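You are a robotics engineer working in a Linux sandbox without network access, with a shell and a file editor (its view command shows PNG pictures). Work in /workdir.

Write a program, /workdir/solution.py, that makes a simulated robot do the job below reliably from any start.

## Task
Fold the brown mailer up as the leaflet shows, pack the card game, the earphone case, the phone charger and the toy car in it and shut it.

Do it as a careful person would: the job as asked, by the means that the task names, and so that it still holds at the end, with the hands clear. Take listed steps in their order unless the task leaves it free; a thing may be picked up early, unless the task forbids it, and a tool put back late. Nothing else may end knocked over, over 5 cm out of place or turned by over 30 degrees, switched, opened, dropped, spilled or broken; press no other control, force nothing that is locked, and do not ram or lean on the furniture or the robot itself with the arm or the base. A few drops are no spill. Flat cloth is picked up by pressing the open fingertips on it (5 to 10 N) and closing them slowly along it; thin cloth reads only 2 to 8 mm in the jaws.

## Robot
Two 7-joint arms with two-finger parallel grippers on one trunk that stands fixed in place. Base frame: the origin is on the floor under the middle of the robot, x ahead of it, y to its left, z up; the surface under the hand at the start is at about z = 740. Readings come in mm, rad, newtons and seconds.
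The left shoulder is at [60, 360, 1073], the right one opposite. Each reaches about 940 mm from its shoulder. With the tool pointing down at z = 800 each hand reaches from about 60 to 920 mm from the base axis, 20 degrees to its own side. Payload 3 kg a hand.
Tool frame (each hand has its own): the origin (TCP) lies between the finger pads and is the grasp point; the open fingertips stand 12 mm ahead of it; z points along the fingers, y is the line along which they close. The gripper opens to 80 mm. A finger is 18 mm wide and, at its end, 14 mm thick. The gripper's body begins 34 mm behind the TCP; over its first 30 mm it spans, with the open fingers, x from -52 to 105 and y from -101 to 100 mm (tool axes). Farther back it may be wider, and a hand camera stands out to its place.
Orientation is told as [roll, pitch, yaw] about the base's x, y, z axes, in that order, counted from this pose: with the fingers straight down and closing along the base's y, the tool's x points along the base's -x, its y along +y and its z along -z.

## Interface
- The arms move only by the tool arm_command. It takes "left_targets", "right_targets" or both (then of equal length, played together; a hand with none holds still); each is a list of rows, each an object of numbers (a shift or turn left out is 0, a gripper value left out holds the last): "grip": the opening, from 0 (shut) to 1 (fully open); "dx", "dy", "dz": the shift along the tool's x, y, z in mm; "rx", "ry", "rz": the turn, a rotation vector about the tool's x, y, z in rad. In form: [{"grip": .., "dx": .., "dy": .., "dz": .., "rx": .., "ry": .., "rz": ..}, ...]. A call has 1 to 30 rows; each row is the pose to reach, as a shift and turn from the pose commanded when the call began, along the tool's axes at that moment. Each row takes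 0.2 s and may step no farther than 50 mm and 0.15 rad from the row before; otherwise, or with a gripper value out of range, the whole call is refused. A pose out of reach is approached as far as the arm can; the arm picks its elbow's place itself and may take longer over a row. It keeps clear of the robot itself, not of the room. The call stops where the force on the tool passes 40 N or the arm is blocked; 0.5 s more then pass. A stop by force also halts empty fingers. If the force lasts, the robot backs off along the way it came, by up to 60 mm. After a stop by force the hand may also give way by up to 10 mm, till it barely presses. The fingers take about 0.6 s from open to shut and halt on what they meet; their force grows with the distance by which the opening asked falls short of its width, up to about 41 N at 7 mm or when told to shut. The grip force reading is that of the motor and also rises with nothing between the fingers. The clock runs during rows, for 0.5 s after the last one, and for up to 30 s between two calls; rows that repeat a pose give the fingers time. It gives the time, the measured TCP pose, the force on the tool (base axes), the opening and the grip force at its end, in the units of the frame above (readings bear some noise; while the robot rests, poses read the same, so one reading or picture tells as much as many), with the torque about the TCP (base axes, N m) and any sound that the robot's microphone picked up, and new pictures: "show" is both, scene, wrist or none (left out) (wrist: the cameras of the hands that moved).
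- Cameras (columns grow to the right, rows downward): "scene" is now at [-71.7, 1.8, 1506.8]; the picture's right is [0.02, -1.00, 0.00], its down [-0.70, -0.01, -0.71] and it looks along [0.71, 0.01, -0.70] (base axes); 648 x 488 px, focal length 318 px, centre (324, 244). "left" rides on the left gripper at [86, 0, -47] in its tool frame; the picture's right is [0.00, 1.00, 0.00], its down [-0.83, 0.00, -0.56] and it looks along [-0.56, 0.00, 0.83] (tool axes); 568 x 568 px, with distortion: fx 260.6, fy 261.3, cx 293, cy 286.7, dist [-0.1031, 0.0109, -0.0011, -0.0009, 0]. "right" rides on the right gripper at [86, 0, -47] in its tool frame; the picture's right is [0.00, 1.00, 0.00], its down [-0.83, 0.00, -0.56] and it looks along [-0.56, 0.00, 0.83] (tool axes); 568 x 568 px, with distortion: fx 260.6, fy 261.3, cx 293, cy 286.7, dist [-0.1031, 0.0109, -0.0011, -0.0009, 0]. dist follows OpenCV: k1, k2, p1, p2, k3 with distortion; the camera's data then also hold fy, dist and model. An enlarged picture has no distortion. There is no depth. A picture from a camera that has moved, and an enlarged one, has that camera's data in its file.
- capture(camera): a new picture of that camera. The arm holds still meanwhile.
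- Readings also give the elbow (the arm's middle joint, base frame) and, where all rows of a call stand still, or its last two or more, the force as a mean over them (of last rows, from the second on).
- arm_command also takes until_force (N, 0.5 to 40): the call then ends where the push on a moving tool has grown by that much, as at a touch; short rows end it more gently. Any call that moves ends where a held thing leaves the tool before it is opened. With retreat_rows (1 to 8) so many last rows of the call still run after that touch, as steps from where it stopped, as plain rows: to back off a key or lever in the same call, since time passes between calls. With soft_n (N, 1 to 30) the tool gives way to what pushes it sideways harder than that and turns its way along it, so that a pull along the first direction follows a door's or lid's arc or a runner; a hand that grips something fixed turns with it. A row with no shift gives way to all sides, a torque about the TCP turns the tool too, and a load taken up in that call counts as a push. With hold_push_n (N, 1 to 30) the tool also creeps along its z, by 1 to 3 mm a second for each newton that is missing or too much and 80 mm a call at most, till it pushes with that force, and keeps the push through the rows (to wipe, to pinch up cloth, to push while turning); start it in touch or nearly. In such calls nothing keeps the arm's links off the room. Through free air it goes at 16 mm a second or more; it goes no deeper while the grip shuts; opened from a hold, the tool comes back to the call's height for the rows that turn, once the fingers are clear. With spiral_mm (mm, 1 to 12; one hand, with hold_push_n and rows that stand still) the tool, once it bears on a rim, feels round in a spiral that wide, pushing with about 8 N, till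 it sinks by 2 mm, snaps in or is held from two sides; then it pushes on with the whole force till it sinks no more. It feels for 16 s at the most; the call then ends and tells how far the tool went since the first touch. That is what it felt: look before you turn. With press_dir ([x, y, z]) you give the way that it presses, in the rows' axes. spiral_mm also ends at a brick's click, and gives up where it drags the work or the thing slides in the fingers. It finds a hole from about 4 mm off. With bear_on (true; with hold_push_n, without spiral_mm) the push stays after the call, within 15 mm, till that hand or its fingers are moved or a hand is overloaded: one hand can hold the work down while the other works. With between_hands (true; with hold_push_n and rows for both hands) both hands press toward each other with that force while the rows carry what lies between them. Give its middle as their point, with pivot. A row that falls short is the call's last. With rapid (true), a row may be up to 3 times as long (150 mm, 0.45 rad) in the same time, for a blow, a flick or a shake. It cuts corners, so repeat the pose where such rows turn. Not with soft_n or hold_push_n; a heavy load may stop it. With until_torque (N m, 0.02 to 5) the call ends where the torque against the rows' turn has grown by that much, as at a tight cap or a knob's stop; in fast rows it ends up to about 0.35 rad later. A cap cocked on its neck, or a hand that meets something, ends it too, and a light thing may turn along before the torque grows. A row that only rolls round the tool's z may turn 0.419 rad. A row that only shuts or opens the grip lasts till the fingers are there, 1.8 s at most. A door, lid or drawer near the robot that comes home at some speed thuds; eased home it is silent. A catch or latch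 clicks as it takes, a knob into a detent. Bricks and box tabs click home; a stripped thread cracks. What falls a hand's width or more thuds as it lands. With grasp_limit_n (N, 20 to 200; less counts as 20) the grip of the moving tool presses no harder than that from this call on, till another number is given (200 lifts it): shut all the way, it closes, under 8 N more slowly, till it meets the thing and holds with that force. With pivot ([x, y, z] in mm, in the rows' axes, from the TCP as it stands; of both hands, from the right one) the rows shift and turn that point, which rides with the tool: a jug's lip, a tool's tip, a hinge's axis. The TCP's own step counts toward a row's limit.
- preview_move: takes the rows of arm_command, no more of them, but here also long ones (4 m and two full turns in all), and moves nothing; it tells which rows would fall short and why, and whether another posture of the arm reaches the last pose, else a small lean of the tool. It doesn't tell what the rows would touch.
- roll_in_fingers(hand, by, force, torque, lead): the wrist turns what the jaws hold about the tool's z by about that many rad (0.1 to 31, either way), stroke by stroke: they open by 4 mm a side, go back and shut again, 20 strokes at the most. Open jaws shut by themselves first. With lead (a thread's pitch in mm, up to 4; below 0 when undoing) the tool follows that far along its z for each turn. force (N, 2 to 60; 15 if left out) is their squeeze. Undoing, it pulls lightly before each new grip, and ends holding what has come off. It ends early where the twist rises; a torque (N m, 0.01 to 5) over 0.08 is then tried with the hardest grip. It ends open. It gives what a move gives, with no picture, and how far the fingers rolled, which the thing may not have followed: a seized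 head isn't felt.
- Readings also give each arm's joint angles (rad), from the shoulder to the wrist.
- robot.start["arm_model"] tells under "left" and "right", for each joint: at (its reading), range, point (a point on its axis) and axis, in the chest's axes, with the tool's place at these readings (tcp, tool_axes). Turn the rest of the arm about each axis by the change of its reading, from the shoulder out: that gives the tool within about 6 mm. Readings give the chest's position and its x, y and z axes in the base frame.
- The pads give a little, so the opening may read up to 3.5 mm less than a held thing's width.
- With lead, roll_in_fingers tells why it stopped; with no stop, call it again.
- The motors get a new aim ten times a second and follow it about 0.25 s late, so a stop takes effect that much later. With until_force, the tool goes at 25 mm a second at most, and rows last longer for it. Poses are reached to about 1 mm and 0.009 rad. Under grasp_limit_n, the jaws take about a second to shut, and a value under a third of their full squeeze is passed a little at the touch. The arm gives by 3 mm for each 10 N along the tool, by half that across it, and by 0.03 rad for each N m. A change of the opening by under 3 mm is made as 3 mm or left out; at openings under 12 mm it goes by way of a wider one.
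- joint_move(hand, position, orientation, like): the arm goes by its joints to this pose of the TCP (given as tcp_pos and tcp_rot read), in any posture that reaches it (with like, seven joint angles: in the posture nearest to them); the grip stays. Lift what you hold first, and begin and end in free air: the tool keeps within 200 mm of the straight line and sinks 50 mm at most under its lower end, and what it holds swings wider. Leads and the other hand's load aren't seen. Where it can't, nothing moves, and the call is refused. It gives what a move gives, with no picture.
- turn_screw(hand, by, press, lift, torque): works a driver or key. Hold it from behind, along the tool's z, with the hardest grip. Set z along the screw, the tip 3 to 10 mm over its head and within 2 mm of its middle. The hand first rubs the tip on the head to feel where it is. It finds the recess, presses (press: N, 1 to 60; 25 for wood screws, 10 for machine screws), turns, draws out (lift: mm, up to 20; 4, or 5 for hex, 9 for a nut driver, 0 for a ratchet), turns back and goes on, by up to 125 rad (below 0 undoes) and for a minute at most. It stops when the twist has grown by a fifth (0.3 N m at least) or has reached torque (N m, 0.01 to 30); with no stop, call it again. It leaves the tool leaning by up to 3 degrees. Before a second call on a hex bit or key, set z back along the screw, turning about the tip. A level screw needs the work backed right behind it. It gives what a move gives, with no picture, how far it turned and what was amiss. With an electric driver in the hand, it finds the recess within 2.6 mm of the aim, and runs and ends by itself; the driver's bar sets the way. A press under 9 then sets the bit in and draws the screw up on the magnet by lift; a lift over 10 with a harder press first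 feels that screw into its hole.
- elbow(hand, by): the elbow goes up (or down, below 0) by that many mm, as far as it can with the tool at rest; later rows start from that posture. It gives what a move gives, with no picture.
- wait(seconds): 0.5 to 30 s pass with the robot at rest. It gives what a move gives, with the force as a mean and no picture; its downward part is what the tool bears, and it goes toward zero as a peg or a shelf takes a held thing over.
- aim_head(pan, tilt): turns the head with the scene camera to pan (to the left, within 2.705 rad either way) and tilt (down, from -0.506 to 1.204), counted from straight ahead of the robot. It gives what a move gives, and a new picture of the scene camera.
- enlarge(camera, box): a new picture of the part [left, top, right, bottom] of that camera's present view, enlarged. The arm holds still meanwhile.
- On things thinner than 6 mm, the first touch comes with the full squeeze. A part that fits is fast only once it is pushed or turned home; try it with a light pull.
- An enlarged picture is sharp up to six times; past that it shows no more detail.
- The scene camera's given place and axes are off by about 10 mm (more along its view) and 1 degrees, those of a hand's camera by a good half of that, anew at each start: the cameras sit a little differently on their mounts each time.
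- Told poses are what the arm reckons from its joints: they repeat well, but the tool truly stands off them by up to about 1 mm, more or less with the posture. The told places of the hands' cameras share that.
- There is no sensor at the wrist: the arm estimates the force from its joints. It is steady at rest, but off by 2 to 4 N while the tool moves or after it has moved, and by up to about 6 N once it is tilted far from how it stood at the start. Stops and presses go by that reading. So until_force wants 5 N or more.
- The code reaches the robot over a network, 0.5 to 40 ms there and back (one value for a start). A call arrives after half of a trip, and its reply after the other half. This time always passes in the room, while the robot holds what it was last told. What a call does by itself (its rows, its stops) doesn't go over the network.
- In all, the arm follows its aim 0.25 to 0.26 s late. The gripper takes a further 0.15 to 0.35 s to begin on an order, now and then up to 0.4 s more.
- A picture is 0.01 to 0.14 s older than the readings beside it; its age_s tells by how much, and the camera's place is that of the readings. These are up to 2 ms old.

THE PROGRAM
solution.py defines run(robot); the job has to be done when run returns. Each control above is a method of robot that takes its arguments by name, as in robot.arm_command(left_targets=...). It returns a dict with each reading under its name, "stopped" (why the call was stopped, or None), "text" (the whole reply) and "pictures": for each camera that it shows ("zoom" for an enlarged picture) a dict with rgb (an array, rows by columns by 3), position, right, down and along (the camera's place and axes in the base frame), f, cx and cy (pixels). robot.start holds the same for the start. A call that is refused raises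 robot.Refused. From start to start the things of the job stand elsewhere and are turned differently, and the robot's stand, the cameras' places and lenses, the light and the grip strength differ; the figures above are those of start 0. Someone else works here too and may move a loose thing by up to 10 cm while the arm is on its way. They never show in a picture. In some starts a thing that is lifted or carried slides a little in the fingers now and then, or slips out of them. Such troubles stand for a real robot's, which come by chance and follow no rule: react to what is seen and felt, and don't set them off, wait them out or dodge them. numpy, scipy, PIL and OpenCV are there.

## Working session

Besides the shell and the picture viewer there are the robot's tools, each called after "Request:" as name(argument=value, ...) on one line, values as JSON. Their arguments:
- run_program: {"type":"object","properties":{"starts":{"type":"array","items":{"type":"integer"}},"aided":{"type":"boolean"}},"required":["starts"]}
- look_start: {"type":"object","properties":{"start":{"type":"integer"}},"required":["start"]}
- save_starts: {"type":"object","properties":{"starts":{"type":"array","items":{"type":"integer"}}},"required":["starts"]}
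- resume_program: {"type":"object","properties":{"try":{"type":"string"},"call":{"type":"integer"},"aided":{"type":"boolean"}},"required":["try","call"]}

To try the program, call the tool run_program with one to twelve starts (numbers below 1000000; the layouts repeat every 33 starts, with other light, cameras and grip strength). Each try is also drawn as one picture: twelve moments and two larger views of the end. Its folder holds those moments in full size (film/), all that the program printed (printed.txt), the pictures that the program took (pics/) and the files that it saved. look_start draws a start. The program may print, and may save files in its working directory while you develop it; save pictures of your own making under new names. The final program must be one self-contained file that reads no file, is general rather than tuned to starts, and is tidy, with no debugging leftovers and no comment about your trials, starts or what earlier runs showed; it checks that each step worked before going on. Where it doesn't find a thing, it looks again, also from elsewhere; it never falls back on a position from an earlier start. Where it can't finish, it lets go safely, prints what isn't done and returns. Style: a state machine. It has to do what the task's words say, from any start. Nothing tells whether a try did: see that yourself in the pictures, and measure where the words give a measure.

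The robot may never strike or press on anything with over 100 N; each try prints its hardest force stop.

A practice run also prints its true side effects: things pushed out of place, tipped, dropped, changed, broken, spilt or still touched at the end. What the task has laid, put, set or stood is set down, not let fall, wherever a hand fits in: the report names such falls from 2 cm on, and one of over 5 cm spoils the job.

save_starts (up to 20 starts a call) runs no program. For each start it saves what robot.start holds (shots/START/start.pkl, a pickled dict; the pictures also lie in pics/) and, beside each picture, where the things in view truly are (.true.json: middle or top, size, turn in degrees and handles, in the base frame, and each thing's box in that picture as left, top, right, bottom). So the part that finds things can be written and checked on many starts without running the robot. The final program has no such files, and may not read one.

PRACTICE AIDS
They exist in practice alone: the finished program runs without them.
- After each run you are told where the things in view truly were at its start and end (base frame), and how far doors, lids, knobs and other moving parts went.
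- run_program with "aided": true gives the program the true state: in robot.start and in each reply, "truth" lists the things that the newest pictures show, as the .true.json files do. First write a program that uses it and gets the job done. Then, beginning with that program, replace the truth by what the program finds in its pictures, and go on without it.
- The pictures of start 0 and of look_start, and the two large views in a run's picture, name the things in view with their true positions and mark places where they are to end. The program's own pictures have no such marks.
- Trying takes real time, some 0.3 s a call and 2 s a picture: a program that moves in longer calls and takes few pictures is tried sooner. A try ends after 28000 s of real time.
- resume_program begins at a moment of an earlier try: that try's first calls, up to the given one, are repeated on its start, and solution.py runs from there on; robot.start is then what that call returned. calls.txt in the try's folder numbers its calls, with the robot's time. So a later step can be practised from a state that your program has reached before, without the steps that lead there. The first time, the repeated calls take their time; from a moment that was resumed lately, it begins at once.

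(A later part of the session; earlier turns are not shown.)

Request:
run_program(starts=[20,21,22,23,24,25,26,27,28,29,30,31], aided=false)

```text
start 20: the program ran to its end; ended at 439 s after 210 calls; force stops 0; side effects: none; picture: runs/050_start20/film.png
truly, at the start (base frame, mm): brown mailer middle [639.0, 205.0, 741.0], turned -14.0 degrees; card game middle [691.0, -187.0, 753.0], turned -5.0 degrees; brown mailer inside top [640.0, 209.0, 743.0], turned -14.0 degrees; earphone case middle [611.0, -189.0, 755.0], turned 86.0 degrees; phone charger middle [608.0, -285.0, 755.0], turned 80.0 degrees; toy car middle [691.0, -289.0, 754.0], turned 96.0 degrees; brown mailer back wall middle [659.0, 289.0, 741.0], turned to -0.0 degrees (shut 90.0, open 0.0); brown mailer right outer wall middle [758.0, 177.0, 741.0], turned to -0.0 degrees (shut 90.0, open 0.0); brown mailer front wall middle [619.0, 123.0, 741.0], turned to 0.0 degrees (shut 90.0, open 0.0); brown mailer right back ear middle [771.0, 260.0, 741.0], turned to 0.0 degrees (shut 90.0, open 0.0); brown mailer left outer wall middle [520.0, 234.0, 741.0], turned to -0.0 degrees (shut 90.0, open 0.0); brown mailer left back ear middle [547.0, 314.0, 741.0], turned to 0.0 degrees (shut 90.0, open 0.0); brown mailer right wall top middle [790.0, 169.0, 741.0], turned to 0.0 degrees (shut 90.0, open 0.0); brown mailer lid middle [679.0, 370.0, 741.0], turned to -0.0 degrees (shut 90.0, open 0.0); brown mailer right front ear middle [731.0, 97.0, 741.0], turned to -0.0 degrees (shut 90.0, open 0.0); lost property tray middle [651.0, -239.0, 748.0], turned 0.0 degrees
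truly, at the end (base frame, mm): brown mailer right wall top middle [563.0, 11.0, 800.0], turned to 81.7 degrees (shut 90.0, open 0.0); brown mailer left wall top middle [564.0, 191.0, 800.0], turned to 83.3 degrees (shut 90.0, open 0.0); brown mailer right lid wing middle [563.0, 23.0, 776.0], turned to 101.1 degrees (shut 90.0, open 0.0); brown mailer left lid wing middle [565.0, 178.0, 776.0], turned to 103.2 degrees (shut 90.0, open 0.0); brown mailer right outer wall middle [563.0, 8.0, 771.0], turned to 89.6 degrees (shut 90.0, open 0.0); brown mailer left outer wall middle [564.0, 195.0, 771.0], turned to 89.6 degrees (shut 90.0, open 0.0); brown mailer right inner wall middle [563.0, 15.0, 772.0], turned to 97.5 degrees (shut 90.0, open 0.0); brown mailer left inner wall middle [564.0, 188.0, 772.0], turned to 95.9 degrees (shut 90.0, open 0.0); brown mailer lid middle [564.0, 101.0, 797.0], turned to 91.3 degrees (shut 90.0, open 0.0); brown mailer back wall middle [619.0, 101.0, 771.0], turned to 91.1 degrees (shut 90.0, open 0.0); brown mailer front wall middle [507.0, 102.0, 770.0], turned to 89.3 degrees (shut 90.0, open 0.0); lost property tray middle [651.0, -239.0, 748.0], turned 0.0 degrees
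truly, parts that move: brown mailer back wall turns from 90 (shut) to 0 (open) degrees: -0 at the start, -0 to 152.3 on the way, 91.1 at the end; brown mailer right outer wall turns from 90 (shut) to 0 (open) degrees: -0 at the start, -0 to 90.4 on the way, 89.6 at the end; brown mailer front wall turns from 90 (shut) to 0 (open) degrees: 0 at the start, 0 to 142.2 on the way, 89.3 at the end; brown mailer right back ear turns from 90 (shut) to 0 (open) degrees: 0 at the start, -44.8 to 172 on the way, 89.5 at the end; brown mailer left outer wall turns from 90 (shut) to 0 (open) degrees: -0 at the start, -1.6 to 90.1 on the way, 89.6 at the end; brown mailer left back ear turns from 90 (shut) to 0 (open) degrees: 0 at the start, -44.8 to 172 on the way, 89.5 at the end; brown mailer right wall top turns from 90 (shut) to 0 (open) degrees: 0 at the start, 0 to 87.3 on the way, 81.7 at the end; brown mailer lid turns from 90 (shut) to 0 (open) degrees: -0 at the start, -20.4 to 91.3 on the way, 91.3 at the end
The mailer is folded, packed and shut.

start 21: the program ran to its end; ended at 473 s after 226 calls; force stops 0; side effects: none; picture: runs/050_start21/film.png
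truly, at the start (base frame, mm): brown mailer middle [633.0, 240.0, 741.0], turned -80.0 degrees; card game middle [657.0, -181.0, 753.0], turned -165.0 degrees; brown mailer inside top [637.0, 241.0, 743.0], turned -80.0 degrees; earphone case middle [732.0, -152.0, 755.0], turned -74.0 degrees; phone charger middle [703.0, -60.0, 755.0], turned -80.0 degrees; toy car middle [623.0, -85.0, 754.0], turned -64.0 degrees; lost property tray middle [677.0, -118.0, 748.0], turned -160.0 degrees; brown mailer front wall middle [550.0, 225.0, 741.0], turned to 0.0 degrees (shut 90.0, open 0.0); brown mailer left front ear middle [530.0, 338.0, 741.0], turned to -0.0 degrees (shut 90.0, open 0.0); brown mailer left outer wall middle [611.0, 360.0, 741.0], turned to -0.0 degrees (shut 90.0, open 0.0); brown mailer left wall top middle [606.0, 392.0, 741.0], turned to 0.0 degrees (shut 90.0, open 0.0); brown mailer right front ear middle [571.0, 112.0, 741.0], turned to -0.0 degrees (shut 90.0, open 0.0); brown mailer left inner wall middle [600.0, 424.0, 741.0], turned to 0.0 degrees (shut 90.0, open 0.0); brown mailer right outer wall middle [655.0, 119.0, 741.0], turned to -0.0 degrees (shut 90.0, open 0.0); brown mailer right inner wall middle [667.0, 56.0, 741.0], turned to 0.0 degrees (shut 90.0, open 0.0); brown mailer left back ear middle [696.0, 368.0, 741.0], turned to 0.0 degrees (shut 90.0, open 0.0)
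truly, at the end (base frame, mm): brown mailer right wall top middle [567.0, 9.0, 800.0], turned to 82.7 degrees (shut 90.0, open 0.0); brown mailer left wall top middle [565.0, 189.0, 800.0], turned to 85.4 degrees (shut 90.0, open 0.0); brown mailer right lid wing middle [567.0, 21.0, 776.0], turned to 101.0 degrees (shut 90.0, open 0.0); brown mailer left lid wing middle [565.0, 176.0, 776.0], turned to 103.2 degrees (shut 90.0, open 0.0); brown mailer left outer wall middle [565.0, 192.0, 771.0], turned to 89.5 degrees (shut 90.0, open 0.0); brown mailer right outer wall middle [567.0, 5.0, 771.0], turned to 89.6 degrees (shut 90.0, open 0.0); brown mailer right inner wall middle [567.0, 12.0, 772.0], turned to 96.5 degrees (shut 90.0, open 0.0); brown mailer left inner wall middle [565.0, 185.0, 772.0], turned to 93.9 degrees (shut 90.0, open 0.0); brown mailer lid middle [566.0, 99.0, 797.0], turned to 91.3 degrees (shut 90.0, open 0.0); brown mailer back wall middle [622.0, 99.0, 771.0], turned to 91.1 degrees (shut 90.0, open 0.0); brown mailer front wall middle [509.0, 98.0, 770.0], turned to 89.3 degrees (shut 90.0, open 0.0); lost property tray middle [677.0, -118.0, 748.0], turned -160.0 degrees
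truly, parts that move: brown mailer front wall turns from 90 (shut) to 0 (open) degrees: 0 at the start, 0 to 141.7 on the way, 89.3 at the end; brown mailer left front ear turns from 90 (shut) to 0 (open) degrees: -0 at the start, -14.3 to 172 on the way, 89.5 at the end; brown mailer left outer wall turns from 90 (shut) to 0 (open) degrees: -0 at the start, -0.8 to 90.1 on the way, 89.5 at the end; brown mailer left wall top turns from 90 (shut) to 0 (open) degrees: 0 at the start, 0 to 86.2 on the way, 85.4 at the end; brown mailer right front ear turns from 90 (shut) to 0 (open) degrees: -0 at the start, -14.3 to 172 on the way, 89.5 at the end; brown mailer left inner wall turns from 90 (shut) to 0 (open) degrees: 0 at the start, 0 to 105.2 on the way, 93.9 at the end; brown mailer right outer wall turns from 90 (shut) to 0 (open) degrees: -0 at the start, -0 to 90.2 on the way, 89.6 at the end; brown mailer right inner wall turns from 90 (shut) to 0 (open) degrees: 0 at the start, 0 to 110.9 on the way, 96.5 at the end
The mailer is folded, packed and shut.

start 22: the program ran to its end; ended at 423 s after 223 calls; force stops 0; side effects: lost tray was pushed out of place; picture: runs/050_start22/film.png
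truly, at the start (base frame, mm): brown mailer middle [639.0, 269.0, 741.0], turned -12.0 degrees; card game middle [692.0, -48.0, 753.0], turned 175.0 degrees; brown mailer inside top [640.0, 273.0, 743.0], turned -12.0 degrees; earphone case middle [772.0, -46.0, 755.0], turned -94.0 degrees; phone charger middle [775.0, 50.0, 755.0], turned -100.0 degrees; toy car middle [692.0, 54.0, 754.0], turned -84.0 degrees; brown mailer left back ear middle [545.0, 375.0, 741.0], turned to 0.0 degrees (shut 90.0, open 0.0); brown mailer left lid wing middle [574.0, 457.0, 741.0], turned to 0.0 degrees (shut 90.0, open 0.0); brown mailer left wall top middle [488.0, 301.0, 741.0], turned to -0.0 degrees (shut 90.0, open 0.0); lost property tray middle [732.0, 4.0, 748.0], turned -180.0 degrees; brown mailer left inner wall middle [457.0, 308.0, 741.0], turned to -0.0 degrees (shut 90.0, open 0.0); brown mailer left outer wall middle [519.0, 294.0, 741.0], turned to -0.0 degrees (shut 90.0, open 0.0); brown mailer back wall middle [657.0, 352.0, 741.0], turned to -0.0 degrees (shut 90.0, open 0.0); brown mailer lid middle [675.0, 434.0, 741.0], turned to -0.0 degrees (shut 90.0, open 0.0); brown mailer left front ear middle [509.0, 210.0, 741.0], turned to -0.0 degrees (shut 90.0, open 0.0); brown mailer tuck flap middle [691.0, 513.0, 741.0], turned to -0.0 degrees (shut 90.0, open 0.0)
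truly, at the end (base frame, mm): brown mailer middle [569.0, 309.0, 741.0], turned -90.0 degrees; card game middle [750.0, -176.0, 753.0], turned -147.0 degrees; earphone case middle [809.0, -125.0, 755.0], turned -55.0 degrees; phone charger middle [751.0, -48.0, 755.0], turned -60.0 degrees; toy car middle [684.0, -99.0, 754.0], turned -45.0 degrees; lost property tray middle [748.0, -112.0, 748.0], turned -140.0 degrees; brown mailer right outer wall middle [569.0, 216.0, 771.0], turned to 89.5 degrees (shut 90.0, open 0.0); mailer leaflet middle [1037.0, 156.0, 873.0], turned -106.0 degrees
truly, parts that move: brown mailer left back ear turns from 90 (shut) to 0 (open) degrees: 0 at the start, -28.3 to 168 on the way, 89.5 at the end; brown mailer left lid wing turns from 90 (shut) to 0 (open) degrees: 0 at the start, 0 to 1.9 on the way, 0.8 at the end; brown mailer left wall top turns from 90 (shut) to 0 (open) degrees: -0 at the start, -0 to 83 on the way, 82.9 at the end; brown mailer left inner wall turns from 90 (shut) to 0 (open) degrees: -0 at the start, -0 to 110.1 on the way, 96.3 at the end; brown mailer left outer wall turns from 90 (shut) to 0 (open) degrees: -0 at the start, -1.8 to 90.4 on the way, 89.6 at the end; brown mailer back wall turns from 90 (shut) to 0 (open) degrees: -0 at the start, -0 to 148.3 on the way, 89.5 at the end; brown mailer lid turns from 90 (shut) to 0 (open) degrees: -0 at the start, -17.6 to 3.4 on the way, -16 at the end; brown mailer left front ear turns from 90 (shut) to 0 (open) degrees: -0 at the start, -13.3 to 172 on the way, 89.5 at the end
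Trouble with packing the four things: a finger came down on the card game or its neighbour
Trouble with packing the four things: a finger came down on the card game or its neighbour
Trouble with packing the four things: a finger came down on the card game or its neighbour
Trouble with packing the four things: a finger came down on the card game or its neighbour
Trouble with packing the four things: a finger came down on the card game or its neighbour
Not done: packing the four things, folding the lid's wings, shutting the lid, pressing the lid home

start 23: the program ran to its end; ended at 447 s after 215 calls; force stops 0; side effects: none; picture: runs/050_start23/film.png
truly, at the start (base frame, mm): brown mailer middle [606.0, 225.0, 741.0], turned -78.0 degrees; card game middle [675.0, -121.0, 753.0], turned 19.0 degrees; brown mailer inside top [609.0, 226.0, 743.0], turned -78.0 degrees; earphone case middle [603.0, -155.0, 755.0], turned 110.0 degrees; phone charger middle [639.0, -244.0, 755.0], turned 104.0 degrees; toy car middle [717.0, -214.0, 754.0], turned 120.0 degrees; lost property tray middle [660.0, -184.0, 748.0], turned 24.0 degrees; brown mailer front wall middle [522.0, 207.0, 741.0], turned to 0.0 degrees (shut 90.0, open 0.0); brown mailer right front ear middle [548.0, 95.0, 741.0], turned to -0.0 degrees (shut 90.0, open 0.0); brown mailer right outer wall middle [632.0, 105.0, 741.0], turned to -0.0 degrees (shut 90.0, open 0.0); brown mailer right wall top middle [639.0, 74.0, 741.0], turned to 0.0 degrees (shut 90.0, open 0.0); brown mailer left front ear middle [499.0, 319.0, 741.0], turned to -0.0 degrees (shut 90.0, open 0.0); brown mailer back wall middle [689.0, 243.0, 741.0], turned to -0.0 degrees (shut 90.0, open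 0.0); brown mailer right inner wall middle [646.0, 42.0, 741.0], turned to 0.0 degrees (shut 90.0, open 0.0); brown mailer left outer wall middle [579.0, 344.0, 741.0], turned to -0.0 degrees (shut 90.0, open 0.0); brown mailer right back ear middle [712.0, 131.0, 741.0], turned to 0.0 degrees (shut 90.0, open 0.0)
truly, at the end (base frame, mm): brown mailer left wall top middle [563.0, 237.0, 800.0], turned to 82.8 degrees (shut 90.0, open 0.0); brown mailer right wall top middle [567.0, 56.0, 800.0], turned to 80.7 degrees (shut 90.0, open 0.0); brown mailer left lid wing middle [564.0, 224.0, 776.0], turned to 103.2 degrees (shut 90.0, open 0.0); brown mailer left outer wall middle [563.0, 240.0, 771.0], turned to 89.6 degrees (shut 90.0, open 0.0); brown mailer left inner wall middle [563.0, 233.0, 772.0], turned to 96.4 degrees (shut 90.0, open 0.0); brown mailer right lid wing middle [567.0, 69.0, 776.0], turned to 101.2 degrees (shut 90.0, open 0.0); brown mailer right outer wall middle [567.0, 53.0, 771.0], turned to 89.6 degrees (shut 90.0, open 0.0); brown mailer right inner wall middle [566.0, 60.0, 772.0], turned to 98.5 degrees (shut 90.0, open 0.0); brown mailer lid middle [565.0, 147.0, 797.0], turned to 91.4 degrees (shut 90.0, open 0.0); brown mailer back wall middle [621.0, 148.0, 771.0], turned to 91.0 degrees (shut 90.0, open 0.0); brown mailer front wall middle [508.0, 145.0, 770.0], turned to 89.3 degrees (shut 90.0, open 0.0); lost property tray middle [660.0, -184.0, 748.0], turned 24.0 degrees
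truly, parts that move: brown mailer front wall turns from 90 (shut) to 0 (open) degrees: 0 at the start, 0 to 141.7 on the way, 89.3 at the end; brown mailer right front ear turns from 90 (shut) to 0 (open) degrees: -0 at the start, -14.3 to 172 on the way, 89.5 at the end; brown mailer right outer wall turns from 90 (shut) to 0 (open) degrees: -0 at the start, -0 to 89.9 on the way, 89.6 at the end; brown mailer right wall top turns from 90 (shut) to 0 (open) degrees: 0 at the start, 0 to 87.7 on the way, 80.7 at the end; brown mailer left front ear turns from 90 (shut) to 0 (open) degrees: -0 at the start, -14.3 to 172 on the way, 89.5 at the end; brown mailer back wall turns from 90 (shut) to 0 (open) degrees: -0 at the start, -0 to 149.3 on the way, 91 at the end; brown mailer right inner wall turns from 90 (shut) to 0 (open) degrees: 0 at the start, 0 to 107.3 on the way, 98.5 at the end; brown mailer left outer wall turns from 90 (shut) to 0 (open) degrees: -0 at the start, -1.8 to 90.4 on the way, 89.6 at the end
The mailer is folded, packed and shut.

start 24: the program ran to its end; ended at 497 s after 255 calls; force stops 0; side effects: none; picture: runs/050_start24/film.png
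truly, at the start (base frame, mm): brown mailer middle [589.0, 316.0, 741.0], turned -41.0 degrees; card game middle [684.0, -102.0, 753.0], turned -52.0 degrees; brown mailer inside top [591.0, 319.0, 743.0], turned -41.0 degrees; earphone case middle [627.0, -45.0, 755.0], turned 39.0 degrees; phone charger middle [555.0, -109.0, 755.0], turned 33.0 degrees; toy car middle [609.0, -172.0, 754.0], turned 49.0 degrees; lost property tray middle [618.0, -109.0, 748.0], turned -47.0 degrees; brown mailer left front ear middle [447.0, 327.0, 741.0], turned to -0.0 degrees (shut 90.0, open 0.0); brown mailer left outer wall middle [496.0, 396.0, 741.0], turned to -0.0 degrees (shut 90.0, open 0.0); brown mailer front wall middle [533.0, 251.0, 741.0], turned to 0.0 degrees (shut 90.0, open 0.0); brown mailer left wall top middle [471.0, 417.0, 741.0], turned to -0.0 degrees (shut 90.0, open 0.0); brown mailer left inner wall middle [447.0, 438.0, 741.0], turned to 0.0 degrees (shut 90.0, open 0.0); brown mailer left back ear middle [556.0, 455.0, 741.0], turned to 0.0 degrees (shut 90.0, open 0.0); brown mailer back wall middle [644.0, 381.0, 741.0], turned to -0.0 degrees (shut 90.0, open 0.0); brown mailer right front ear middle [621.0, 177.0, 741.0], turned to -0.0 degrees (shut 90.0, open 0.0); brown mailer right outer wall middle [682.0, 236.0, 741.0], turned to -0.0 degrees (shut 90.0, open 0.0)
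truly, at the end (base frame, mm): brown mailer right wall top middle [558.0, 50.0, 800.0], turned to 84.0 degrees (shut 90.0, open 0.0); brown mailer left wall top middle [557.0, 230.0, 800.0], turned to 82.4 degrees (shut 90.0, open 0.0); brown mailer right lid wing middle [558.0, 62.0, 776.0], turned to 101.6 degrees (shut 90.0, open 0.0); brown mailer right outer wall middle [558.0, 46.0, 771.0], turned to 89.5 degrees (shut 90.0, open 0.0); brown mailer right inner wall middle [558.0, 53.0, 772.0], turned to 95.2 degrees (shut 90.0, open 0.0); brown mailer left lid wing middle [558.0, 217.0, 776.0], turned to 103.2 degrees (shut 90.0, open 0.0); brown mailer left outer wall middle [557.0, 233.0, 771.0], turned to 89.6 degrees (shut 90.0, open 0.0); brown mailer left inner wall middle [557.0, 226.0, 772.0], turned to 96.8 degrees (shut 90.0, open 0.0); brown mailer lid middle [558.0, 140.0, 797.0], turned to 91.3 degrees (shut 90.0, open 0.0); brown mailer back wall middle [613.0, 140.0, 771.0], turned to 91.1 degrees (shut 90.0, open 0.0); brown mailer front wall middle [501.0, 140.0, 770.0], turned to 89.3 degrees (shut 90.0, open 0.0); lost property tray middle [618.0, -109.0, 748.0], turned -47.0 degrees
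truly, parts that move: brown mailer left front ear turns from 90 (shut) to 0 (open) degrees: -0 at the start, -14.4 to 172 on the way, 89.5 at the end; brown mailer left outer wall turns from 90 (shut) to 0 (open) degrees: -0 at the start, -1.5 to 90.3 on the way, 89.6 at the end; brown mailer front wall turns from 90 (shut) to 0 (open) degrees: 0 at the start, 0 to 141.7 on the way, 89.3 at the end; brown mailer left wall top turns from 90 (shut) to 0 (open) degrees: -0 at the start, -0 to 84.8 on the way, 82.4 at the end; brown mailer left inner wall turns from 90 (shut) to 0 (open) degrees: 0 at the start, 0 to 108.9 on the way, 96.8 at the end; brown mailer left back ear turns from 90 (shut) to 0 (open) degrees: 0 at the start, -32 to 167.5 on the way, 89.5 at the end; brown mailer back wall turns from 90 (shut) to 0 (open) degrees: -0 at the start, -0 to 149.2 on the way, 91.1 at the end; brown mailer right front ear turns from 90 (shut) to 0 (open) degrees: -0 at the start, -14.4 to 172 on the way, 89.5 at the end
Trouble with packing the four things: the toy car is not to be seen in the box
The mailer is folded, packed and shut.

start 25: the program ran to its end; ended at 448 s after 210 calls; force stops 0; side effects: none; picture: runs/050_start25/film.png
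truly, at the start (base frame, mm): brown mailer middle [619.0, 82.0, 741.0], turned -33.0 degrees; card game middle [679.0, -288.0, 753.0], turned 159.0 degrees; brown mailer inside top [622.0, 86.0, 743.0], turned -33.0 degrees; earphone case middle [756.0, -308.0, 755.0], turned -110.0 degrees; phone charger middle [787.0, -217.0, 755.0], turned -116.0 degrees; toy car middle [708.0, -190.0, 754.0], turned -100.0 degrees; brown mailer left front ear middle [477.0, 75.0, 741.0], turned to -0.0 degrees (shut 90.0, open 0.0); brown mailer left outer wall middle [517.0, 150.0, 741.0], turned to -0.0 degrees (shut 90.0, open 0.0); brown mailer left wall top middle [490.0, 168.0, 741.0], turned to 0.0 degrees (shut 90.0, open 0.0); brown mailer left inner wall middle [464.0, 185.0, 741.0], turned to 0.0 degrees (shut 90.0, open 0.0); brown mailer front wall middle [572.0, 11.0, 741.0], turned to 0.0 degrees (shut 90.0, open 0.0); brown mailer left back ear middle [570.0, 216.0, 741.0], turned to 0.0 degrees (shut 90.0, open 0.0); brown mailer back wall middle [667.0, 154.0, 741.0], turned to -0.0 degrees (shut 90.0, open 0.0); brown mailer right front ear middle [669.0, -51.0, 741.0], turned to -0.0 degrees (shut 90.0, open 0.0); brown mailer left lid wing middle [627.0, 282.0, 741.0], turned to 0.0 degrees (shut 90.0, open 0.0); brown mailer right outer wall middle [722.0, 15.0, 741.0], turned to -0.0 degrees (shut 90.0, open 0.0)
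truly, at the end (base frame, mm): brown mailer left wall top middle [558.0, 195.0, 800.0], turned to 82.3 degrees (shut 90.0, open 0.0); brown mailer right wall top middle [561.0, 14.0, 800.0], turned to 81.2 degrees (shut 90.0, open 0.0); brown mailer left lid wing middle [559.0, 182.0, 776.0], turned to 103.2 degrees (shut 90.0, open 0.0); brown mailer left outer wall middle [558.0, 198.0, 771.0], turned to 89.6 degrees (shut 90.0, open 0.0); brown mailer right lid wing middle [561.0, 27.0, 776.0], turned to 101.0 degrees (shut 90.0, open 0.0); brown mailer left inner wall middle [558.0, 191.0, 772.0], turned to 96.9 degrees (shut 90.0, open 0.0); brown mailer right outer wall middle [561.0, 11.0, 771.0], turned to 89.6 degrees (shut 90.0, open 0.0); brown mailer right inner wall middle [560.0, 18.0, 772.0], turned to 98.0 degrees (shut 90.0, open 0.0); brown mailer lid middle [560.0, 105.0, 797.0], turned to 91.4 degrees (shut 90.0, open 0.0); brown mailer back wall middle [615.0, 105.0, 771.0], turned to 91.1 degrees (shut 90.0, open 0.0); brown mailer front wall middle [502.0, 104.0, 770.0], turned to 89.3 degrees (shut 90.0, open 0.0); lost property tray middle [732.0, -249.0, 748.0], turned 164.0 degrees
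truly, parts that move: brown mailer left front ear turns from 90 (shut) to 0 (open) degrees: -0 at the start, -15.9 to 172 on the way, 89.5 at the end; brown mailer left outer wall turns from 90 (shut) to 0 (open) degrees: -0 at the start, -1.9 to 90.1 on the way, 89.6 at the end; brown mailer left wall top turns from 90 (shut) to 0 (open) degrees: 0 at the start, 0 to 84.3 on the way, 82.3 at the end; brown mailer left inner wall turns from 90 (shut) to 0 (open) degrees: 0 at the start, 0 to 110.1 on the way, 96.9 at the end; brown mailer front wall turns from 90 (shut) to 0 (open) degrees: 0 at the start, 0 to 142.1 on the way, 89.3 at the end; brown mailer left back ear turns from 90 (shut) to 0 (open) degrees: 0 at the start, -46.1 to 172 on the way, 89.5 at the end; brown mailer back wall turns from 90 (shut) to 0 (open) degrees: -0 at the start, -0 to 152.7 on the way, 91.1 at the end; brown mailer right front ear turns from 90 (shut) to 0 (open) degrees: -0 at the start, -15.9 to 172 on the way, 89.5 at the end
The mailer is folded, packed and shut.

start 26: the program ran to its end; ended at 438 s after 208 calls; force stops 0; side effects: none; picture: runs/050_start26/film.png
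truly, at the start (base frame, mm): brown mailer middle [599.0, 213.0, 741.0], turned -11.0 degrees; card game middle [535.0, -256.0, 753.0], turned 167.0 degrees; brown mailer inside top [600.0, 217.0, 743.0], turned -11.0 degrees; earphone case middle [614.0, -265.0, 755.0], turned -102.0 degrees; phone charger middle [631.0, -170.0, 755.0], turned -108.0 degrees; toy car middle [549.0, -155.0, 754.0], turned -92.0 degrees; brown mailer right outer wall middle [720.0, 190.0, 741.0], turned to -0.0 degrees (shut 90.0, open 0.0); brown mailer right wall top middle [751.0, 184.0, 741.0], turned to 0.0 degrees (shut 90.0, open 0.0); brown mailer right back ear middle [728.0, 274.0, 741.0], turned to 0.0 degrees (shut 90.0, open 0.0); brown mailer right front ear middle [696.0, 109.0, 741.0], turned to -0.0 degrees (shut 90.0, open 0.0); brown mailer back wall middle [615.0, 297.0, 741.0], turned to -0.0 degrees (shut 90.0, open 0.0); brown mailer front wall middle [583.0, 129.0, 741.0], turned to 0.0 degrees (shut 90.0, open 0.0); brown mailer right inner wall middle [783.0, 178.0, 741.0], turned to 0.0 degrees (shut 90.0, open 0.0); brown mailer right lid wing middle [732.0, 361.0, 741.0], turned to 0.0 degrees (shut 90.0, open 0.0); brown mailer lid middle [631.0, 380.0, 741.0], turned to -0.0 degrees (shut 90.0, open 0.0); brown mailer left outer wall middle [479.0, 236.0, 741.0], turned to -0.0 degrees (shut 90.0, open 0.0)
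truly, at the end (base frame, mm): brown mailer right wall top middle [568.0, 11.0, 800.0], turned to 84.7 degrees (shut 90.0, open 0.0); brown mailer left wall top middle [566.0, 192.0, 800.0], turned to 85.7 degrees (shut 90.0, open 0.0); brown mailer right lid wing middle [568.0, 24.0, 776.0], turned to 101.6 degrees (shut 90.0, open 0.0); brown mailer right outer wall middle [568.0, 8.0, 771.0], turned to 89.5 degrees (shut 90.0, open 0.0); brown mailer right inner wall middle [568.0, 15.0, 772.0], turned to 94.6 degrees (shut 90.0, open 0.0); brown mailer left lid wing middle [567.0, 179.0, 776.0], turned to 103.2 degrees (shut 90.0, open 0.0); brown mailer left outer wall middle [566.0, 195.0, 771.0], turned to 89.5 degrees (shut 90.0, open 0.0); brown mailer left inner wall middle [566.0, 188.0, 772.0], turned to 93.5 degrees (shut 90.0, open 0.0); brown mailer lid middle [568.0, 102.0, 797.0], turned to 91.5 degrees (shut 90.0, open 0.0); brown mailer back wall middle [623.0, 102.0, 771.0], turned to 90.9 degrees (shut 90.0, open 0.0); brown mailer front wall middle [510.0, 101.0, 770.0], turned to 89.3 degrees (shut 90.0, open 0.0); lost property tray middle [582.0, -210.0, 748.0], turned 172.0 degrees; mailer leaflet middle [984.0, 193.0, 873.0], turned -104.0 degrees
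truly, parts that move: brown mailer right outer wall turns from 90 (shut) to 0 (open) degrees: -0 at the start, -0 to 90.4 on the way, 89.5 at the end; brown mailer right wall top turns from 90 (shut) to 0 (open) degrees: 0 at the start, 0 to 84.9 on the way, 84.7 at the end; brown mailer right back ear turns from 90 (shut) to 0 (open) degrees: 0 at the start, -47 to 172 on the way, 89.5 at the end; brown mailer right front ear turns from 90 (shut) to 0 (open) degrees: -0 at the start, -16.9 to 172 on the way, 89.5 at the end; brown mailer back wall turns from 90 (shut) to 0 (open) degrees: -0 at the start, -0 to 152.9 on the way, 90.9 at the end; brown mailer front wall turns from 90 (shut) to 0 (open) degrees: 0 at the start, 0 to 142.4 on the way, 89.3 at the end; brown mailer right inner wall turns from 90 (shut) to 0 (open) degrees: 0 at the start, 0 to 110.9 on the way, 94.6 at the end; brown mailer right lid wing turns from 90 (shut) to 0 (open) degrees: 0 at the start, -0.6 to 172 on the way, 101.6 at the end
The mailer is folded, packed and shut.

start 27: the program ran to its end; ended at 444 s after 223 calls; force stops 0; side effects: none; picture: runs/050_start27/film.png
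truly, at the start (base frame, mm): brown mailer middle [607.0, 305.0, 741.0], turned -56.0 degrees; card game middle [681.0, -229.0, 753.0], turned -131.0 degrees; brown mailer inside top [610.0, 308.0, 743.0], turned -56.0 degrees; earphone case middle [726.0, -163.0, 755.0], turned -40.0 degrees; phone charger middle [650.0, -104.0, 755.0], turned -46.0 degrees; toy car middle [598.0, -170.0, 754.0], turned -30.0 degrees; lost property tray middle [662.0, -167.0, 748.0], turned -126.0 degrees; brown mailer front wall middle [536.0, 258.0, 741.0], turned to 0.0 degrees (shut 90.0, open 0.0); brown mailer left front ear middle [473.0, 354.0, 741.0], turned to -0.0 degrees (shut 90.0, open 0.0); brown mailer right front ear middle [601.0, 163.0, 741.0], turned to -0.0 degrees (shut 90.0, open 0.0); brown mailer left outer wall middle [539.0, 407.0, 741.0], turned to -0.0 degrees (shut 90.0, open 0.0); brown mailer left wall top middle [521.0, 434.0, 741.0], turned to 0.0 degrees (shut 90.0, open 0.0); brown mailer right outer wall middle [675.0, 204.0, 741.0], turned to -0.0 degrees (shut 90.0, open 0.0); brown mailer left inner wall middle [503.0, 460.0, 741.0], turned to 0.0 degrees (shut 90.0, open 0.0); brown mailer right wall top middle [693.0, 177.0, 741.0], turned to 0.0 degrees (shut 90.0, open 0.0); brown mailer back wall middle [678.0, 353.0, 741.0], turned to -0.0 degrees (shut 90.0, open 0.0)
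truly, at the end (base frame, mm): brown mailer right wall top middle [564.0, 61.0, 800.0], turned to 83.9 degrees (shut 90.0, open 0.0); brown mailer left wall top middle [557.0, 241.0, 800.0], turned to 81.5 degrees (shut 90.0, open 0.0); brown mailer right lid wing middle [564.0, 73.0, 776.0], turned to 100.9 degrees (shut 90.0, open 0.0); brown mailer right outer wall middle [564.0, 57.0, 771.0], turned to 89.5 degrees (shut 90.0, open 0.0); brown mailer left lid wing middle [558.0, 228.0, 776.0], turned to 103.2 degrees (shut 90.0, open 0.0); brown mailer right inner wall middle [564.0, 64.0, 772.0], turned to 95.4 degrees (shut 90.0, open 0.0); brown mailer left outer wall middle [557.0, 244.0, 771.0], turned to 89.6 degrees (shut 90.0, open 0.0); brown mailer left inner wall middle [557.0, 237.0, 772.0], turned to 97.8 degrees (shut 90.0, open 0.0); brown mailer lid middle [561.0, 151.0, 797.0], turned to 91.4 degrees (shut 90.0, open 0.0); brown mailer back wall middle [617.0, 153.0, 771.0], turned to 91.0 degrees (shut 90.0, open 0.0); brown mailer front wall middle [504.0, 148.0, 770.0], turned to 89.3 degrees (shut 90.0, open 0.0); lost property tray middle [662.0, -167.0, 748.0], turned -126.0 degrees
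truly, parts that move: brown mailer front wall turns from 90 (shut) to 0 (open) degrees: 0 at the start, 0 to 142.1 on the way, 89.3 at the end; brown mailer left front ear turns from 90 (shut) to 0 (open) degrees: -0 at the start, -16 to 172 on the way, 89.5 at the end; brown mailer right front ear turns from 90 (shut) to 0 (open) degrees: -0 at the start, -16 to 172 on the way, 89.5 at the end; brown mailer left outer wall turns from 90 (shut) to 0 (open) degrees: -0 at the start, -1.9 to 90.4 on the way, 89.6 at the end; brown mailer left wall top turns from 90 (shut) to 0 (open) degrees: 0 at the start, 0 to 83.4 on the way, 81.5 at the end; brown mailer right outer wall turns from 90 (shut) to 0 (open) degrees: -0 at the start, -0 to 90.4 on the way, 89.5 at the end; brown mailer left inner wall turns from 90 (shut) to 0 (open) degrees: 0 at the start, 0 to 110.4 on the way, 97.8 at the end; brown mailer right wall top turns from 90 (shut) to 0 (open) degrees: 0 at the start, 0 to 89.1 on the way, 83.9 at the end
The mailer is folded, packed and shut.

start 28: the program ran to its end; ended at 450 s after 224 calls; force stops 0; side effects: none; picture: runs/050_start28/film.png
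truly, at the start (base frame, mm): brown mailer middle [658.0, 208.0, 741.0], turned -60.0 degrees; card game middle [696.0, -257.0, 753.0], turned -89.0 degrees; brown mailer inside top [662.0, 210.0, 743.0], turned -60.0 degrees; earphone case middle [686.0, -177.0, 755.0], turned 2.0 degrees; phone charger middle [590.0, -183.0, 755.0], turned -4.0 degrees; toy car middle [594.0, -267.0, 754.0], turned 12.0 degrees; brown mailer left front ear middle [528.0, 265.0, 741.0], turned to -0.0 degrees (shut 90.0, open 0.0); brown mailer left outer wall middle [596.0, 314.0, 741.0], turned to -0.0 degrees (shut 90.0, open 0.0); lost property tray middle [640.0, -222.0, 748.0], turned -84.0 degrees; brown mailer front wall middle [585.0, 165.0, 741.0], turned to 0.0 degrees (shut 90.0, open 0.0); brown mailer left wall top middle [580.0, 342.0, 741.0], turned to 0.0 degrees (shut 90.0, open 0.0); brown mailer left inner wall middle [564.0, 369.0, 741.0], turned to 0.0 degrees (shut 90.0, open 0.0); brown mailer left back ear middle [673.0, 350.0, 741.0], turned to 0.0 degrees (shut 90.0, open 0.0); brown mailer back wall middle [732.0, 252.0, 741.0], turned to -0.0 degrees (shut 90.0, open 0.0); brown mailer right front ear middle [644.0, 67.0, 741.0], turned to -0.0 degrees (shut 90.0, open 0.0); brown mailer right outer wall middle [720.0, 103.0, 741.0], turned to -0.0 degrees (shut 90.0, open 0.0)
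truly, at the end (base frame, mm): brown mailer left wall top middle [567.0, 198.0, 800.0], turned to 82.6 degrees (shut 90.0, open 0.0); brown mailer right wall top middle [563.0, 18.0, 800.0], turned to 81.2 degrees (shut 90.0, open 0.0); brown mailer left lid wing middle [568.0, 185.0, 776.0], turned to 103.2 degrees (shut 90.0, open 0.0); brown mailer left outer wall middle [568.0, 201.0, 771.0], turned to 89.6 degrees (shut 90.0, open 0.0); brown mailer left inner wall middle [567.0, 194.0, 772.0], turned to 96.6 degrees (shut 90.0, open 0.0); brown mailer right lid wing middle [564.0, 30.0, 776.0], turned to 100.8 degrees (shut 90.0, open 0.0); brown mailer right outer wall middle [563.0, 14.0, 771.0], turned to 89.6 degrees (shut 90.0, open 0.0); brown mailer right inner wall middle [563.0, 21.0, 772.0], turned to 98.0 degrees (shut 90.0, open 0.0); brown mailer lid middle [566.0, 108.0, 797.0], turned to 91.4 degrees (shut 90.0, open 0.0); brown mailer back wall middle [621.0, 106.0, 771.0], turned to 91.0 degrees (shut 90.0, open 0.0); brown mailer front wall middle [509.0, 109.0, 770.0], turned to 89.3 degrees (shut 90.0, open 0.0); lost property tray middle [640.0, -222.0, 748.0], turned -84.0 degrees
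truly, parts that move: brown mailer left front ear turns from 90 (shut) to 0 (open) degrees: -0 at the start, -16.1 to 172 on the way, 89.5 at the end; brown mailer left outer wall turns from 90 (shut) to 0 (open) degrees: -0 at the start, -0.7 to 90 on the way, 89.6 at the end; brown mailer front wall turns from 90 (shut) to 0 (open) degrees: 0 at the start, 0 to 142.1 on the way, 89.3 at the end; brown mailer left wall top turns from 90 (shut) to 0 (open) degrees: 0 at the start, 0 to 85.2 on the way, 82.6 at the end; brown mailer left inner wall turns from 90 (shut) to 0 (open) degrees: 0 at the start, 0 to 111.3 on the way, 96.6 at the end; brown mailer left back ear turns from 90 (shut) to 0 (open) degrees: 0 at the start, -35.4 to 166.1 on the way, 89.5 at the end; brown mailer back wall turns from 90 (shut) to 0 (open) degrees: -0 at the start, -0 to 150 on the way, 91 at the end; brown mailer right front ear turns from 90 (shut) to 0 (open) degrees: -0 at the start, -16.1 to 172 on the way, 89.5 at the end
Trouble with packing the four things: a finger came down on the earphone case or its neighbour
The mailer is folded, packed and shut.

start 29: the program ran to its end; ended at 473 s after 232 calls; force stops 1, the hardest at 40 N; side effects: none; picture: runs/050_start29/film.png
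truly, at the start (base frame, mm): brown mailer middle [606.0, 42.0, 741.0], turned -17.0 degrees; card game middle [519.0, -250.0, 753.0], turned 89.0 degrees; brown mailer inside top [607.0, 46.0, 743.0], turned -17.0 degrees; earphone case middle [527.0, -330.0, 755.0], turned 180.0 degrees; phone charger middle [623.0, -327.0, 755.0], turned 174.0 degrees; toy car middle [621.0, -244.0, 754.0], turned -170.0 degrees; brown mailer back wall middle [632.0, 124.0, 741.0], turned to -0.0 degrees (shut 90.0, open 0.0); brown mailer front wall middle [581.0, -39.0, 741.0], turned to 0.0 degrees (shut 90.0, open 0.0); brown mailer right outer wall middle [723.0, 6.0, 741.0], turned to -0.0 degrees (shut 90.0, open 0.0); brown mailer left outer wall middle [489.0, 79.0, 741.0], turned to -0.0 degrees (shut 90.0, open 0.0); brown mailer right back ear middle [741.0, 89.0, 741.0], turned to 0.0 degrees (shut 90.0, open 0.0); brown mailer right front ear middle [691.0, -72.0, 741.0], turned to -0.0 degrees (shut 90.0, open 0.0); brown mailer left back ear middle [522.0, 157.0, 741.0], turned to 0.0 degrees (shut 90.0, open 0.0); brown mailer left front ear middle [471.0, -4.0, 741.0], turned to -0.0 degrees (shut 90.0, open 0.0); brown mailer right wall top middle [754.0, -4.0, 741.0], turned to 0.0 degrees (shut 90.0, open 0.0); brown mailer left wall top middle [458.0, 88.0, 741.0], turned to -0.0 degrees (shut 90.0, open 0.0)
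truly, at the end (base frame, mm): brown mailer left wall top middle [569.0, 199.0, 800.0], turned to 86.5 degrees (shut 90.0, open 0.0); brown mailer right wall top middle [566.0, 19.0, 800.0], turned to 86.2 degrees (shut 90.0, open 0.0); brown mailer left lid wing middle [569.0, 186.0, 776.0], turned to 103.2 degrees (shut 90.0, open 0.0); brown mailer left outer wall middle [569.0, 202.0, 771.0], turned to 89.5 degrees (shut 90.0, open 0.0); brown mailer left inner wall middle [569.0, 195.0, 771.0], turned to 92.8 degrees (shut 90.0, open 0.0); brown mailer right lid wing middle [567.0, 31.0, 776.0], turned to 101.4 degrees (shut 90.0, open 0.0); brown mailer right outer wall middle [566.0, 15.0, 771.0], turned to 89.5 degrees (shut 90.0, open 0.0); brown mailer right inner wall middle [566.0, 22.0, 771.0], turned to 93.1 degrees (shut 90.0, open 0.0); brown mailer lid middle [568.0, 109.0, 797.0], turned to 91.5 degrees (shut 90.0, open 0.0); brown mailer back wall middle [623.0, 108.0, 771.0], turned to 90.9 degrees (shut 90.0, open 0.0); brown mailer front wall middle [511.0, 110.0, 770.0], turned to 89.3 degrees (shut 90.0, open 0.0); lost property tray middle [574.0, -287.0, 748.0], turned 94.0 degrees
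truly, parts that move: brown mailer back wall turns from 90 (shut) to 0 (open) degrees: -0 at the start, -0 to 151.8 on the way, 90.9 at the end; brown mailer front wall turns from 90 (shut) to 0 (open) degrees: 0 at the start, 0 to 140.4 on the way, 89.3 at the end; brown mailer right outer wall turns from 90 (shut) to 0 (open) degrees: -0 at the start, -0 to 90 on the way, 89.5 at the end; brown mailer left outer wall turns from 90 (shut) to 0 (open) degrees: -0 at the start, -0.6 to 90 on the way, 89.5 at the end; brown mailer right back ear turns from 90 (shut) to 0 (open) degrees: 0 at the start, -42.6 to 172 on the way, 89.5 at the end; brown mailer right front ear turns from 90 (shut) to 0 (open) degrees: -0 at the start, -11.6 to 172 on the way, 89.5 at the end; brown mailer left back ear turns from 90 (shut) to 0 (open) degrees: 0 at the start, -42.6 to 167.7 on the way, 89.5 at the end; brown mailer left front ear turns from 90 (shut) to 0 (open) degrees: -0 at the start, -11.6 to 172 on the way, 89.5 at the end
Trouble with packing the four things: a finger came down on the card game or its neighbour
The mailer is folded, packed and shut.

start 30: the program ran to its end; ended at 452 s after 220 calls; force stops 1, the hardest at 40 N; side effects: none; picture: runs/050_start30/film.png
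truly, at the start (base frame, mm): brown mailer middle [643.0, 235.0, 741.0], turned -27.0 degrees; card game middle [590.0, -61.0, 753.0], turned 44.0 degrees; brown mailer inside top [644.0, 239.0, 743.0], turned -27.0 degrees; earphone case middle [539.0, -123.0, 755.0], turned 135.0 degrees; phone charger middle [610.0, -188.0, 755.0], turned 129.0 degrees; toy car middle [667.0, -127.0, 754.0], turned 145.0 degrees; brown mailer left front ear middle [502.0, 213.0, 741.0], turned to -0.0 degrees (shut 90.0, open 0.0); brown mailer left outer wall middle [534.0, 291.0, 741.0], turned to -0.0 degrees (shut 90.0, open 0.0); brown mailer left wall top middle [505.0, 306.0, 741.0], turned to 0.0 degrees (shut 90.0, open 0.0); brown mailer left inner wall middle [476.0, 320.0, 741.0], turned to 0.0 degrees (shut 90.0, open 0.0); brown mailer front wall middle [604.0, 159.0, 741.0], turned to 0.0 degrees (shut 90.0, open 0.0); brown mailer left back ear middle [579.0, 362.0, 741.0], turned to 0.0 degrees (shut 90.0, open 0.0); lost property tray middle [603.0, -125.0, 748.0], turned 49.0 degrees; brown mailer back wall middle [682.0, 311.0, 741.0], turned to -0.0 degrees (shut 90.0, open 0.0); brown mailer left lid wing middle [628.0, 434.0, 741.0], turned to 0.0 degrees (shut 90.0, open 0.0); brown mailer right front ear middle [706.0, 108.0, 741.0], turned to -0.0 degrees (shut 90.0, open 0.0)
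truly, at the end (base frame, mm): brown mailer right wall top middle [564.0, 37.0, 800.0], turned to 82.1 degrees (shut 90.0, open 0.0); brown mailer left wall top middle [567.0, 218.0, 800.0], turned to 82.3 degrees (shut 90.0, open 0.0); brown mailer right lid wing middle [565.0, 50.0, 776.0], turned to 101.3 degrees (shut 90.0, open 0.0); brown mailer right outer wall middle [564.0, 34.0, 771.0], turned to 89.6 degrees (shut 90.0, open 0.0); brown mailer right inner wall middle [564.0, 41.0, 772.0], turned to 97.1 degrees (shut 90.0, open 0.0); brown mailer left lid wing middle [567.0, 205.0, 776.0], turned to 103.2 degrees (shut 90.0, open 0.0); brown mailer left outer wall middle [567.0, 221.0, 771.0], turned to 89.6 degrees (shut 90.0, open 0.0); brown mailer left inner wall middle [567.0, 214.0, 772.0], turned to 96.9 degrees (shut 90.0, open 0.0); brown mailer lid middle [566.0, 128.0, 797.0], turned to 91.4 degrees (shut 90.0, open 0.0); brown mailer back wall middle [622.0, 127.0, 771.0], turned to 91.0 degrees (shut 90.0, open 0.0); lost property tray middle [603.0, -125.0, 748.0], turned 49.0 degrees; brown mailer front wall middle [509.0, 129.0, 770.0], turned to 89.3 degrees (shut 90.0, open 0.0)
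truly, parts that move: brown mailer left front ear turns from 90 (shut) to 0 (open) degrees: -0 at the start, -12.5 to 172 on the way, 89.5 at the end; brown mailer left outer wall turns from 90 (shut) to 0 (open) degrees: -0 at the start, -1 to 90 on the way, 89.6 at the end; brown mailer left wall top turns from 90 (shut) to 0 (open) degrees: 0 at the start, 0 to 85.5 on the way, 82.3 at the end; brown mailer left inner wall turns from 90 (shut) to 0 (open) degrees: 0 at the start, 0 to 109.6 on the way, 96.9 at the end; brown mailer front wall turns from 90 (shut) to 0 (open) degrees: 0 at the start, 0 to 140.8 on the way, 89.3 at the end; brown mailer left back ear turns from 90 (shut) to 0 (open) degrees: 0 at the start, -54.8 to 172 on the way, 89.5 at the end; brown mailer back wall turns from 90 (shut) to 0 (open) degrees: -0 at the start, -0 to 155.1 on the way, 91 at the end; brown mailer left lid wing turns from 90 (shut) to 0 (open) degrees: 0 at the start, 0 to 172 on the way, 103.2 at the end
The mailer is folded, packed and shut.

start 31: the program ran to its end; ended at 477 s after 232 calls; force stops 0; side effects: none; picture: runs/050_start31/film.png
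truly, at the start (base frame, mm): brown mailer middle [658.0, 181.0, 741.0], turned -15.0 degrees; card game middle [648.0, -282.0, 753.0], turned -176.0 degrees; brown mailer inside top [660.0, 185.0, 743.0], turned -15.0 degrees; earphone case middle [726.0, -267.0, 755.0], turned -85.0 degrees; phone charger middle [714.0, -171.0, 755.0], turned -91.0 degrees; toy car middle [631.0, -181.0, 754.0], turned -75.0 degrees; brown mailer front wall middle [637.0, 99.0, 741.0], turned to 0.0 degrees (shut 90.0, open 0.0); brown mailer left outer wall middle [540.0, 212.0, 741.0], turned to -0.0 degrees (shut 90.0, open 0.0); brown mailer left front ear middle [526.0, 129.0, 741.0], turned to -0.0 degrees (shut 90.0, open 0.0); brown mailer back wall middle [681.0, 264.0, 741.0], turned to -0.0 degrees (shut 90.0, open 0.0); brown mailer left wall top middle [509.0, 221.0, 741.0], turned to -0.0 degrees (shut 90.0, open 0.0); brown mailer left back ear middle [569.0, 292.0, 741.0], turned to 0.0 degrees (shut 90.0, open 0.0); brown mailer left inner wall middle [478.0, 229.0, 741.0], turned to -0.0 degrees (shut 90.0, open 0.0); brown mailer right front ear middle [748.0, 70.0, 741.0], turned to -0.0 degrees (shut 90.0, open 0.0); brown mailer right outer wall middle [777.0, 149.0, 741.0], turned to -0.0 degrees (shut 90.0, open 0.0); brown mailer right back ear middle [791.0, 233.0, 741.0], turned to 0.0 degrees (shut 90.0, open 0.0)
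truly, at the end (base frame, mm): brown mailer right wall top middle [566.0, 1.0, 800.0], turned to 82.1 degrees (shut 90.0, open 0.0); brown mailer left wall top middle [565.0, 182.0, 800.0], turned to 82.3 degrees (shut 90.0, open 0.0); brown mailer right lid wing middle [566.0, 14.0, 776.0], turned to 101.6 degrees (shut 90.0, open 0.0); brown mailer right outer wall middle [566.0, -2.0, 771.0], turned to 89.6 degrees (shut 90.0, open 0.0); brown mailer right inner wall middle [566.0, 5.0, 772.0], turned to 97.1 degrees (shut 90.0, open 0.0); brown mailer left lid wing middle [566.0, 169.0, 776.0], turned to 103.2 degrees (shut 90.0, open 0.0); brown mailer left outer wall middle [565.0, 185.0, 771.0], turned to 89.6 degrees (shut 90.0, open 0.0); brown mailer left inner wall middle [565.0, 178.0, 772.0], turned to 96.9 degrees (shut 90.0, open 0.0); brown mailer lid middle [566.0, 92.0, 797.0], turned to 91.3 degrees (shut 90.0, open 0.0); brown mailer back wall middle [622.0, 92.0, 771.0], turned to 91.2 degrees (shut 90.0, open 0.0); brown mailer front wall middle [509.0, 92.0, 770.0], turned to 89.2 degrees (shut 90.0, open 0.0); lost property tray middle [679.0, -224.0, 748.0], turned -171.0 degrees
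truly, parts that move: brown mailer front wall turns from 90 (shut) to 0 (open) degrees: 0 at the start, 0 to 141 on the way, 89.2 at the end; brown mailer left outer wall turns from 90 (shut) to 0 (open) degrees: -0 at the start, -1.9 to 90.4 on the way, 89.6 at the end; brown mailer left front ear turns from 90 (shut) to 0 (open) degrees: -0 at the start, -12.8 to 172 on the way, 89.5 at the end; brown mailer back wall turns from 90 (shut) to 0 (open) degrees: -0 at the start, -0 to 149.4 on the way, 91.2 at the end; brown mailer left wall top turns from 90 (shut) to 0 (open) degrees: -0 at the start, -0 to 85.6 on the way, 82.3 at the end; brown mailer left back ear turns from 90 (shut) to 0 (open) degrees: 0 at the start, -33.2 to 169 on the way, 89.5 at the end; brown mailer left inner wall turns from 90 (shut) to 0 (open) degrees: -0 at the start, -0 to 110.7 on the way, 96.9 at the end; brown mailer right front ear turns from 90 (shut) to 0 (open) degrees: -0 at the start, -12.8 to 172 on the way, 89.5 at the end
Trouble with packing the four things: the phone charger is not between the fingers
The mailer is folded, packed and shut.
```

```bash
cd /workdir; cut -c1-170 runs/050_start22/calls.txt | awk 'NR<=60' ; ls runs/050_start22/pics | tr '\n' ' '
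```

```text
1 0.0 s capture
2 2.7 s arm_command
3 2.7 s capture
4 2.7 s capture
5 6.0 s arm_command
6 6.0 s capture
7 6.0 s capture
8 6.5 s capture
9 10.3 s arm_command
10 10.3 s capture
11 13.7 s arm_command
12 14.6 s arm_command
13 14.6 s capture
14 14.7 s capture
15 16.4 s arm_command
16 19.2 s arm_command
17 22.1 s arm_command
18 23.4 s arm_command
19 25.5 s arm_command
20 26.4 s arm_command
21 26.4 s capture
22 26.4 s capture
23 29.0 s arm_command
24 31.9 s arm_command
25 33.2 s arm_command
26 34.9 s arm_command
27 35.8 s arm_command
28 35.8 s capture
29 35.9 s capture
30 39.9 s arm_command
31 43.4 s arm_command
32 49.9 s wait
33 51.8 s arm_command
34 53.5 s arm_command
35 55.2 s arm_command
36 56.1 s arm_command
37 56.1 s capture
38 56.1 s capture
39 60.2 s arm_command
40 65.7 s arm_command
41 67.4 s arm_command
42 69.9 s arm_command
43 73.4 s arm_command
44 76.5 s arm_command
45 87.0 s wait
46 90.1 s arm_command
47 92.7 s arm_command
48 93.5 s arm_command
49 93.6 s capture
50 93.6 s capture
51 96.0 s arm_command
52 99.3 s arm_command
53 103.2 s arm_command
54 108.7 s arm_command
55 109.4 s arm_command
56 111.5 s arm_command
57 114.8 s arm_command
58 115.7 s arm_command
59 115.7 s capture
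60 115.7 s capture
000_left.json 000_left.png 000_right.json 000_right.png 000_scene.json 000_scene.png 001_scene.json 001_scene.png 003_left.json 003_left.png 004_right.json 004_right.png 007_left.json 007_left.png 008_right.json 008_right.png 009_scene.json 009_scene.png 011_right.json 011_right.png 015_left.json 015_left.png 016_right.json 016_right.png 025_left.json 025_left.png 026_right.json 026_right.png 033_left.json 033_left.png 034_right.json 034_right.png 045_left.json 045_left.png 046_right.json 046_right.png 062_left.json 062_left.png 063_right.json 063_right.png 075_left.json 075_left.png 076_right.json 076_right.png 102_left.json 102_left.png 103_right.json 103_right.png 113_left.json 113_left.png 114_right.json 114_right.png 138_left.json 138_left.png 139_right.json 139_right.png 150_left.json 150_left.png 151_right.json 151_right.png 161_left.json 161_left.png 162_right.json 162_right.png 165_left.json 165_left.png 167_left.json 167_left.png 169_left.json 169_left.png 172_left.json 172_left.png 181_left.json 181_left.png 182_right.json 182_right.png 186_left.json 186_left.png 188_left.json 188_left.png 190_left.json 190_left.png 192_left.json 192_left.png 202_left.json 202_left.png 203_right.json 203_right.png 207_left.json 207_left.png 209_left.json 209_left.png 211_left.json 211_left.png 213_left.json 213_left.png 223_left.json 223_left.png 224_right.json 224_right.png 227_left.json 227_left.png 229_left.json 229_left.png 231_left.json 231_left.png 233_left.json 233_left.png 243_left.json 243_left.png 244_right.json 244_right.png 247_left.json 247_left.png 250_left.json 250_left.png 252_left.json 252_left.png 254_left.json 254_left.png 
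```

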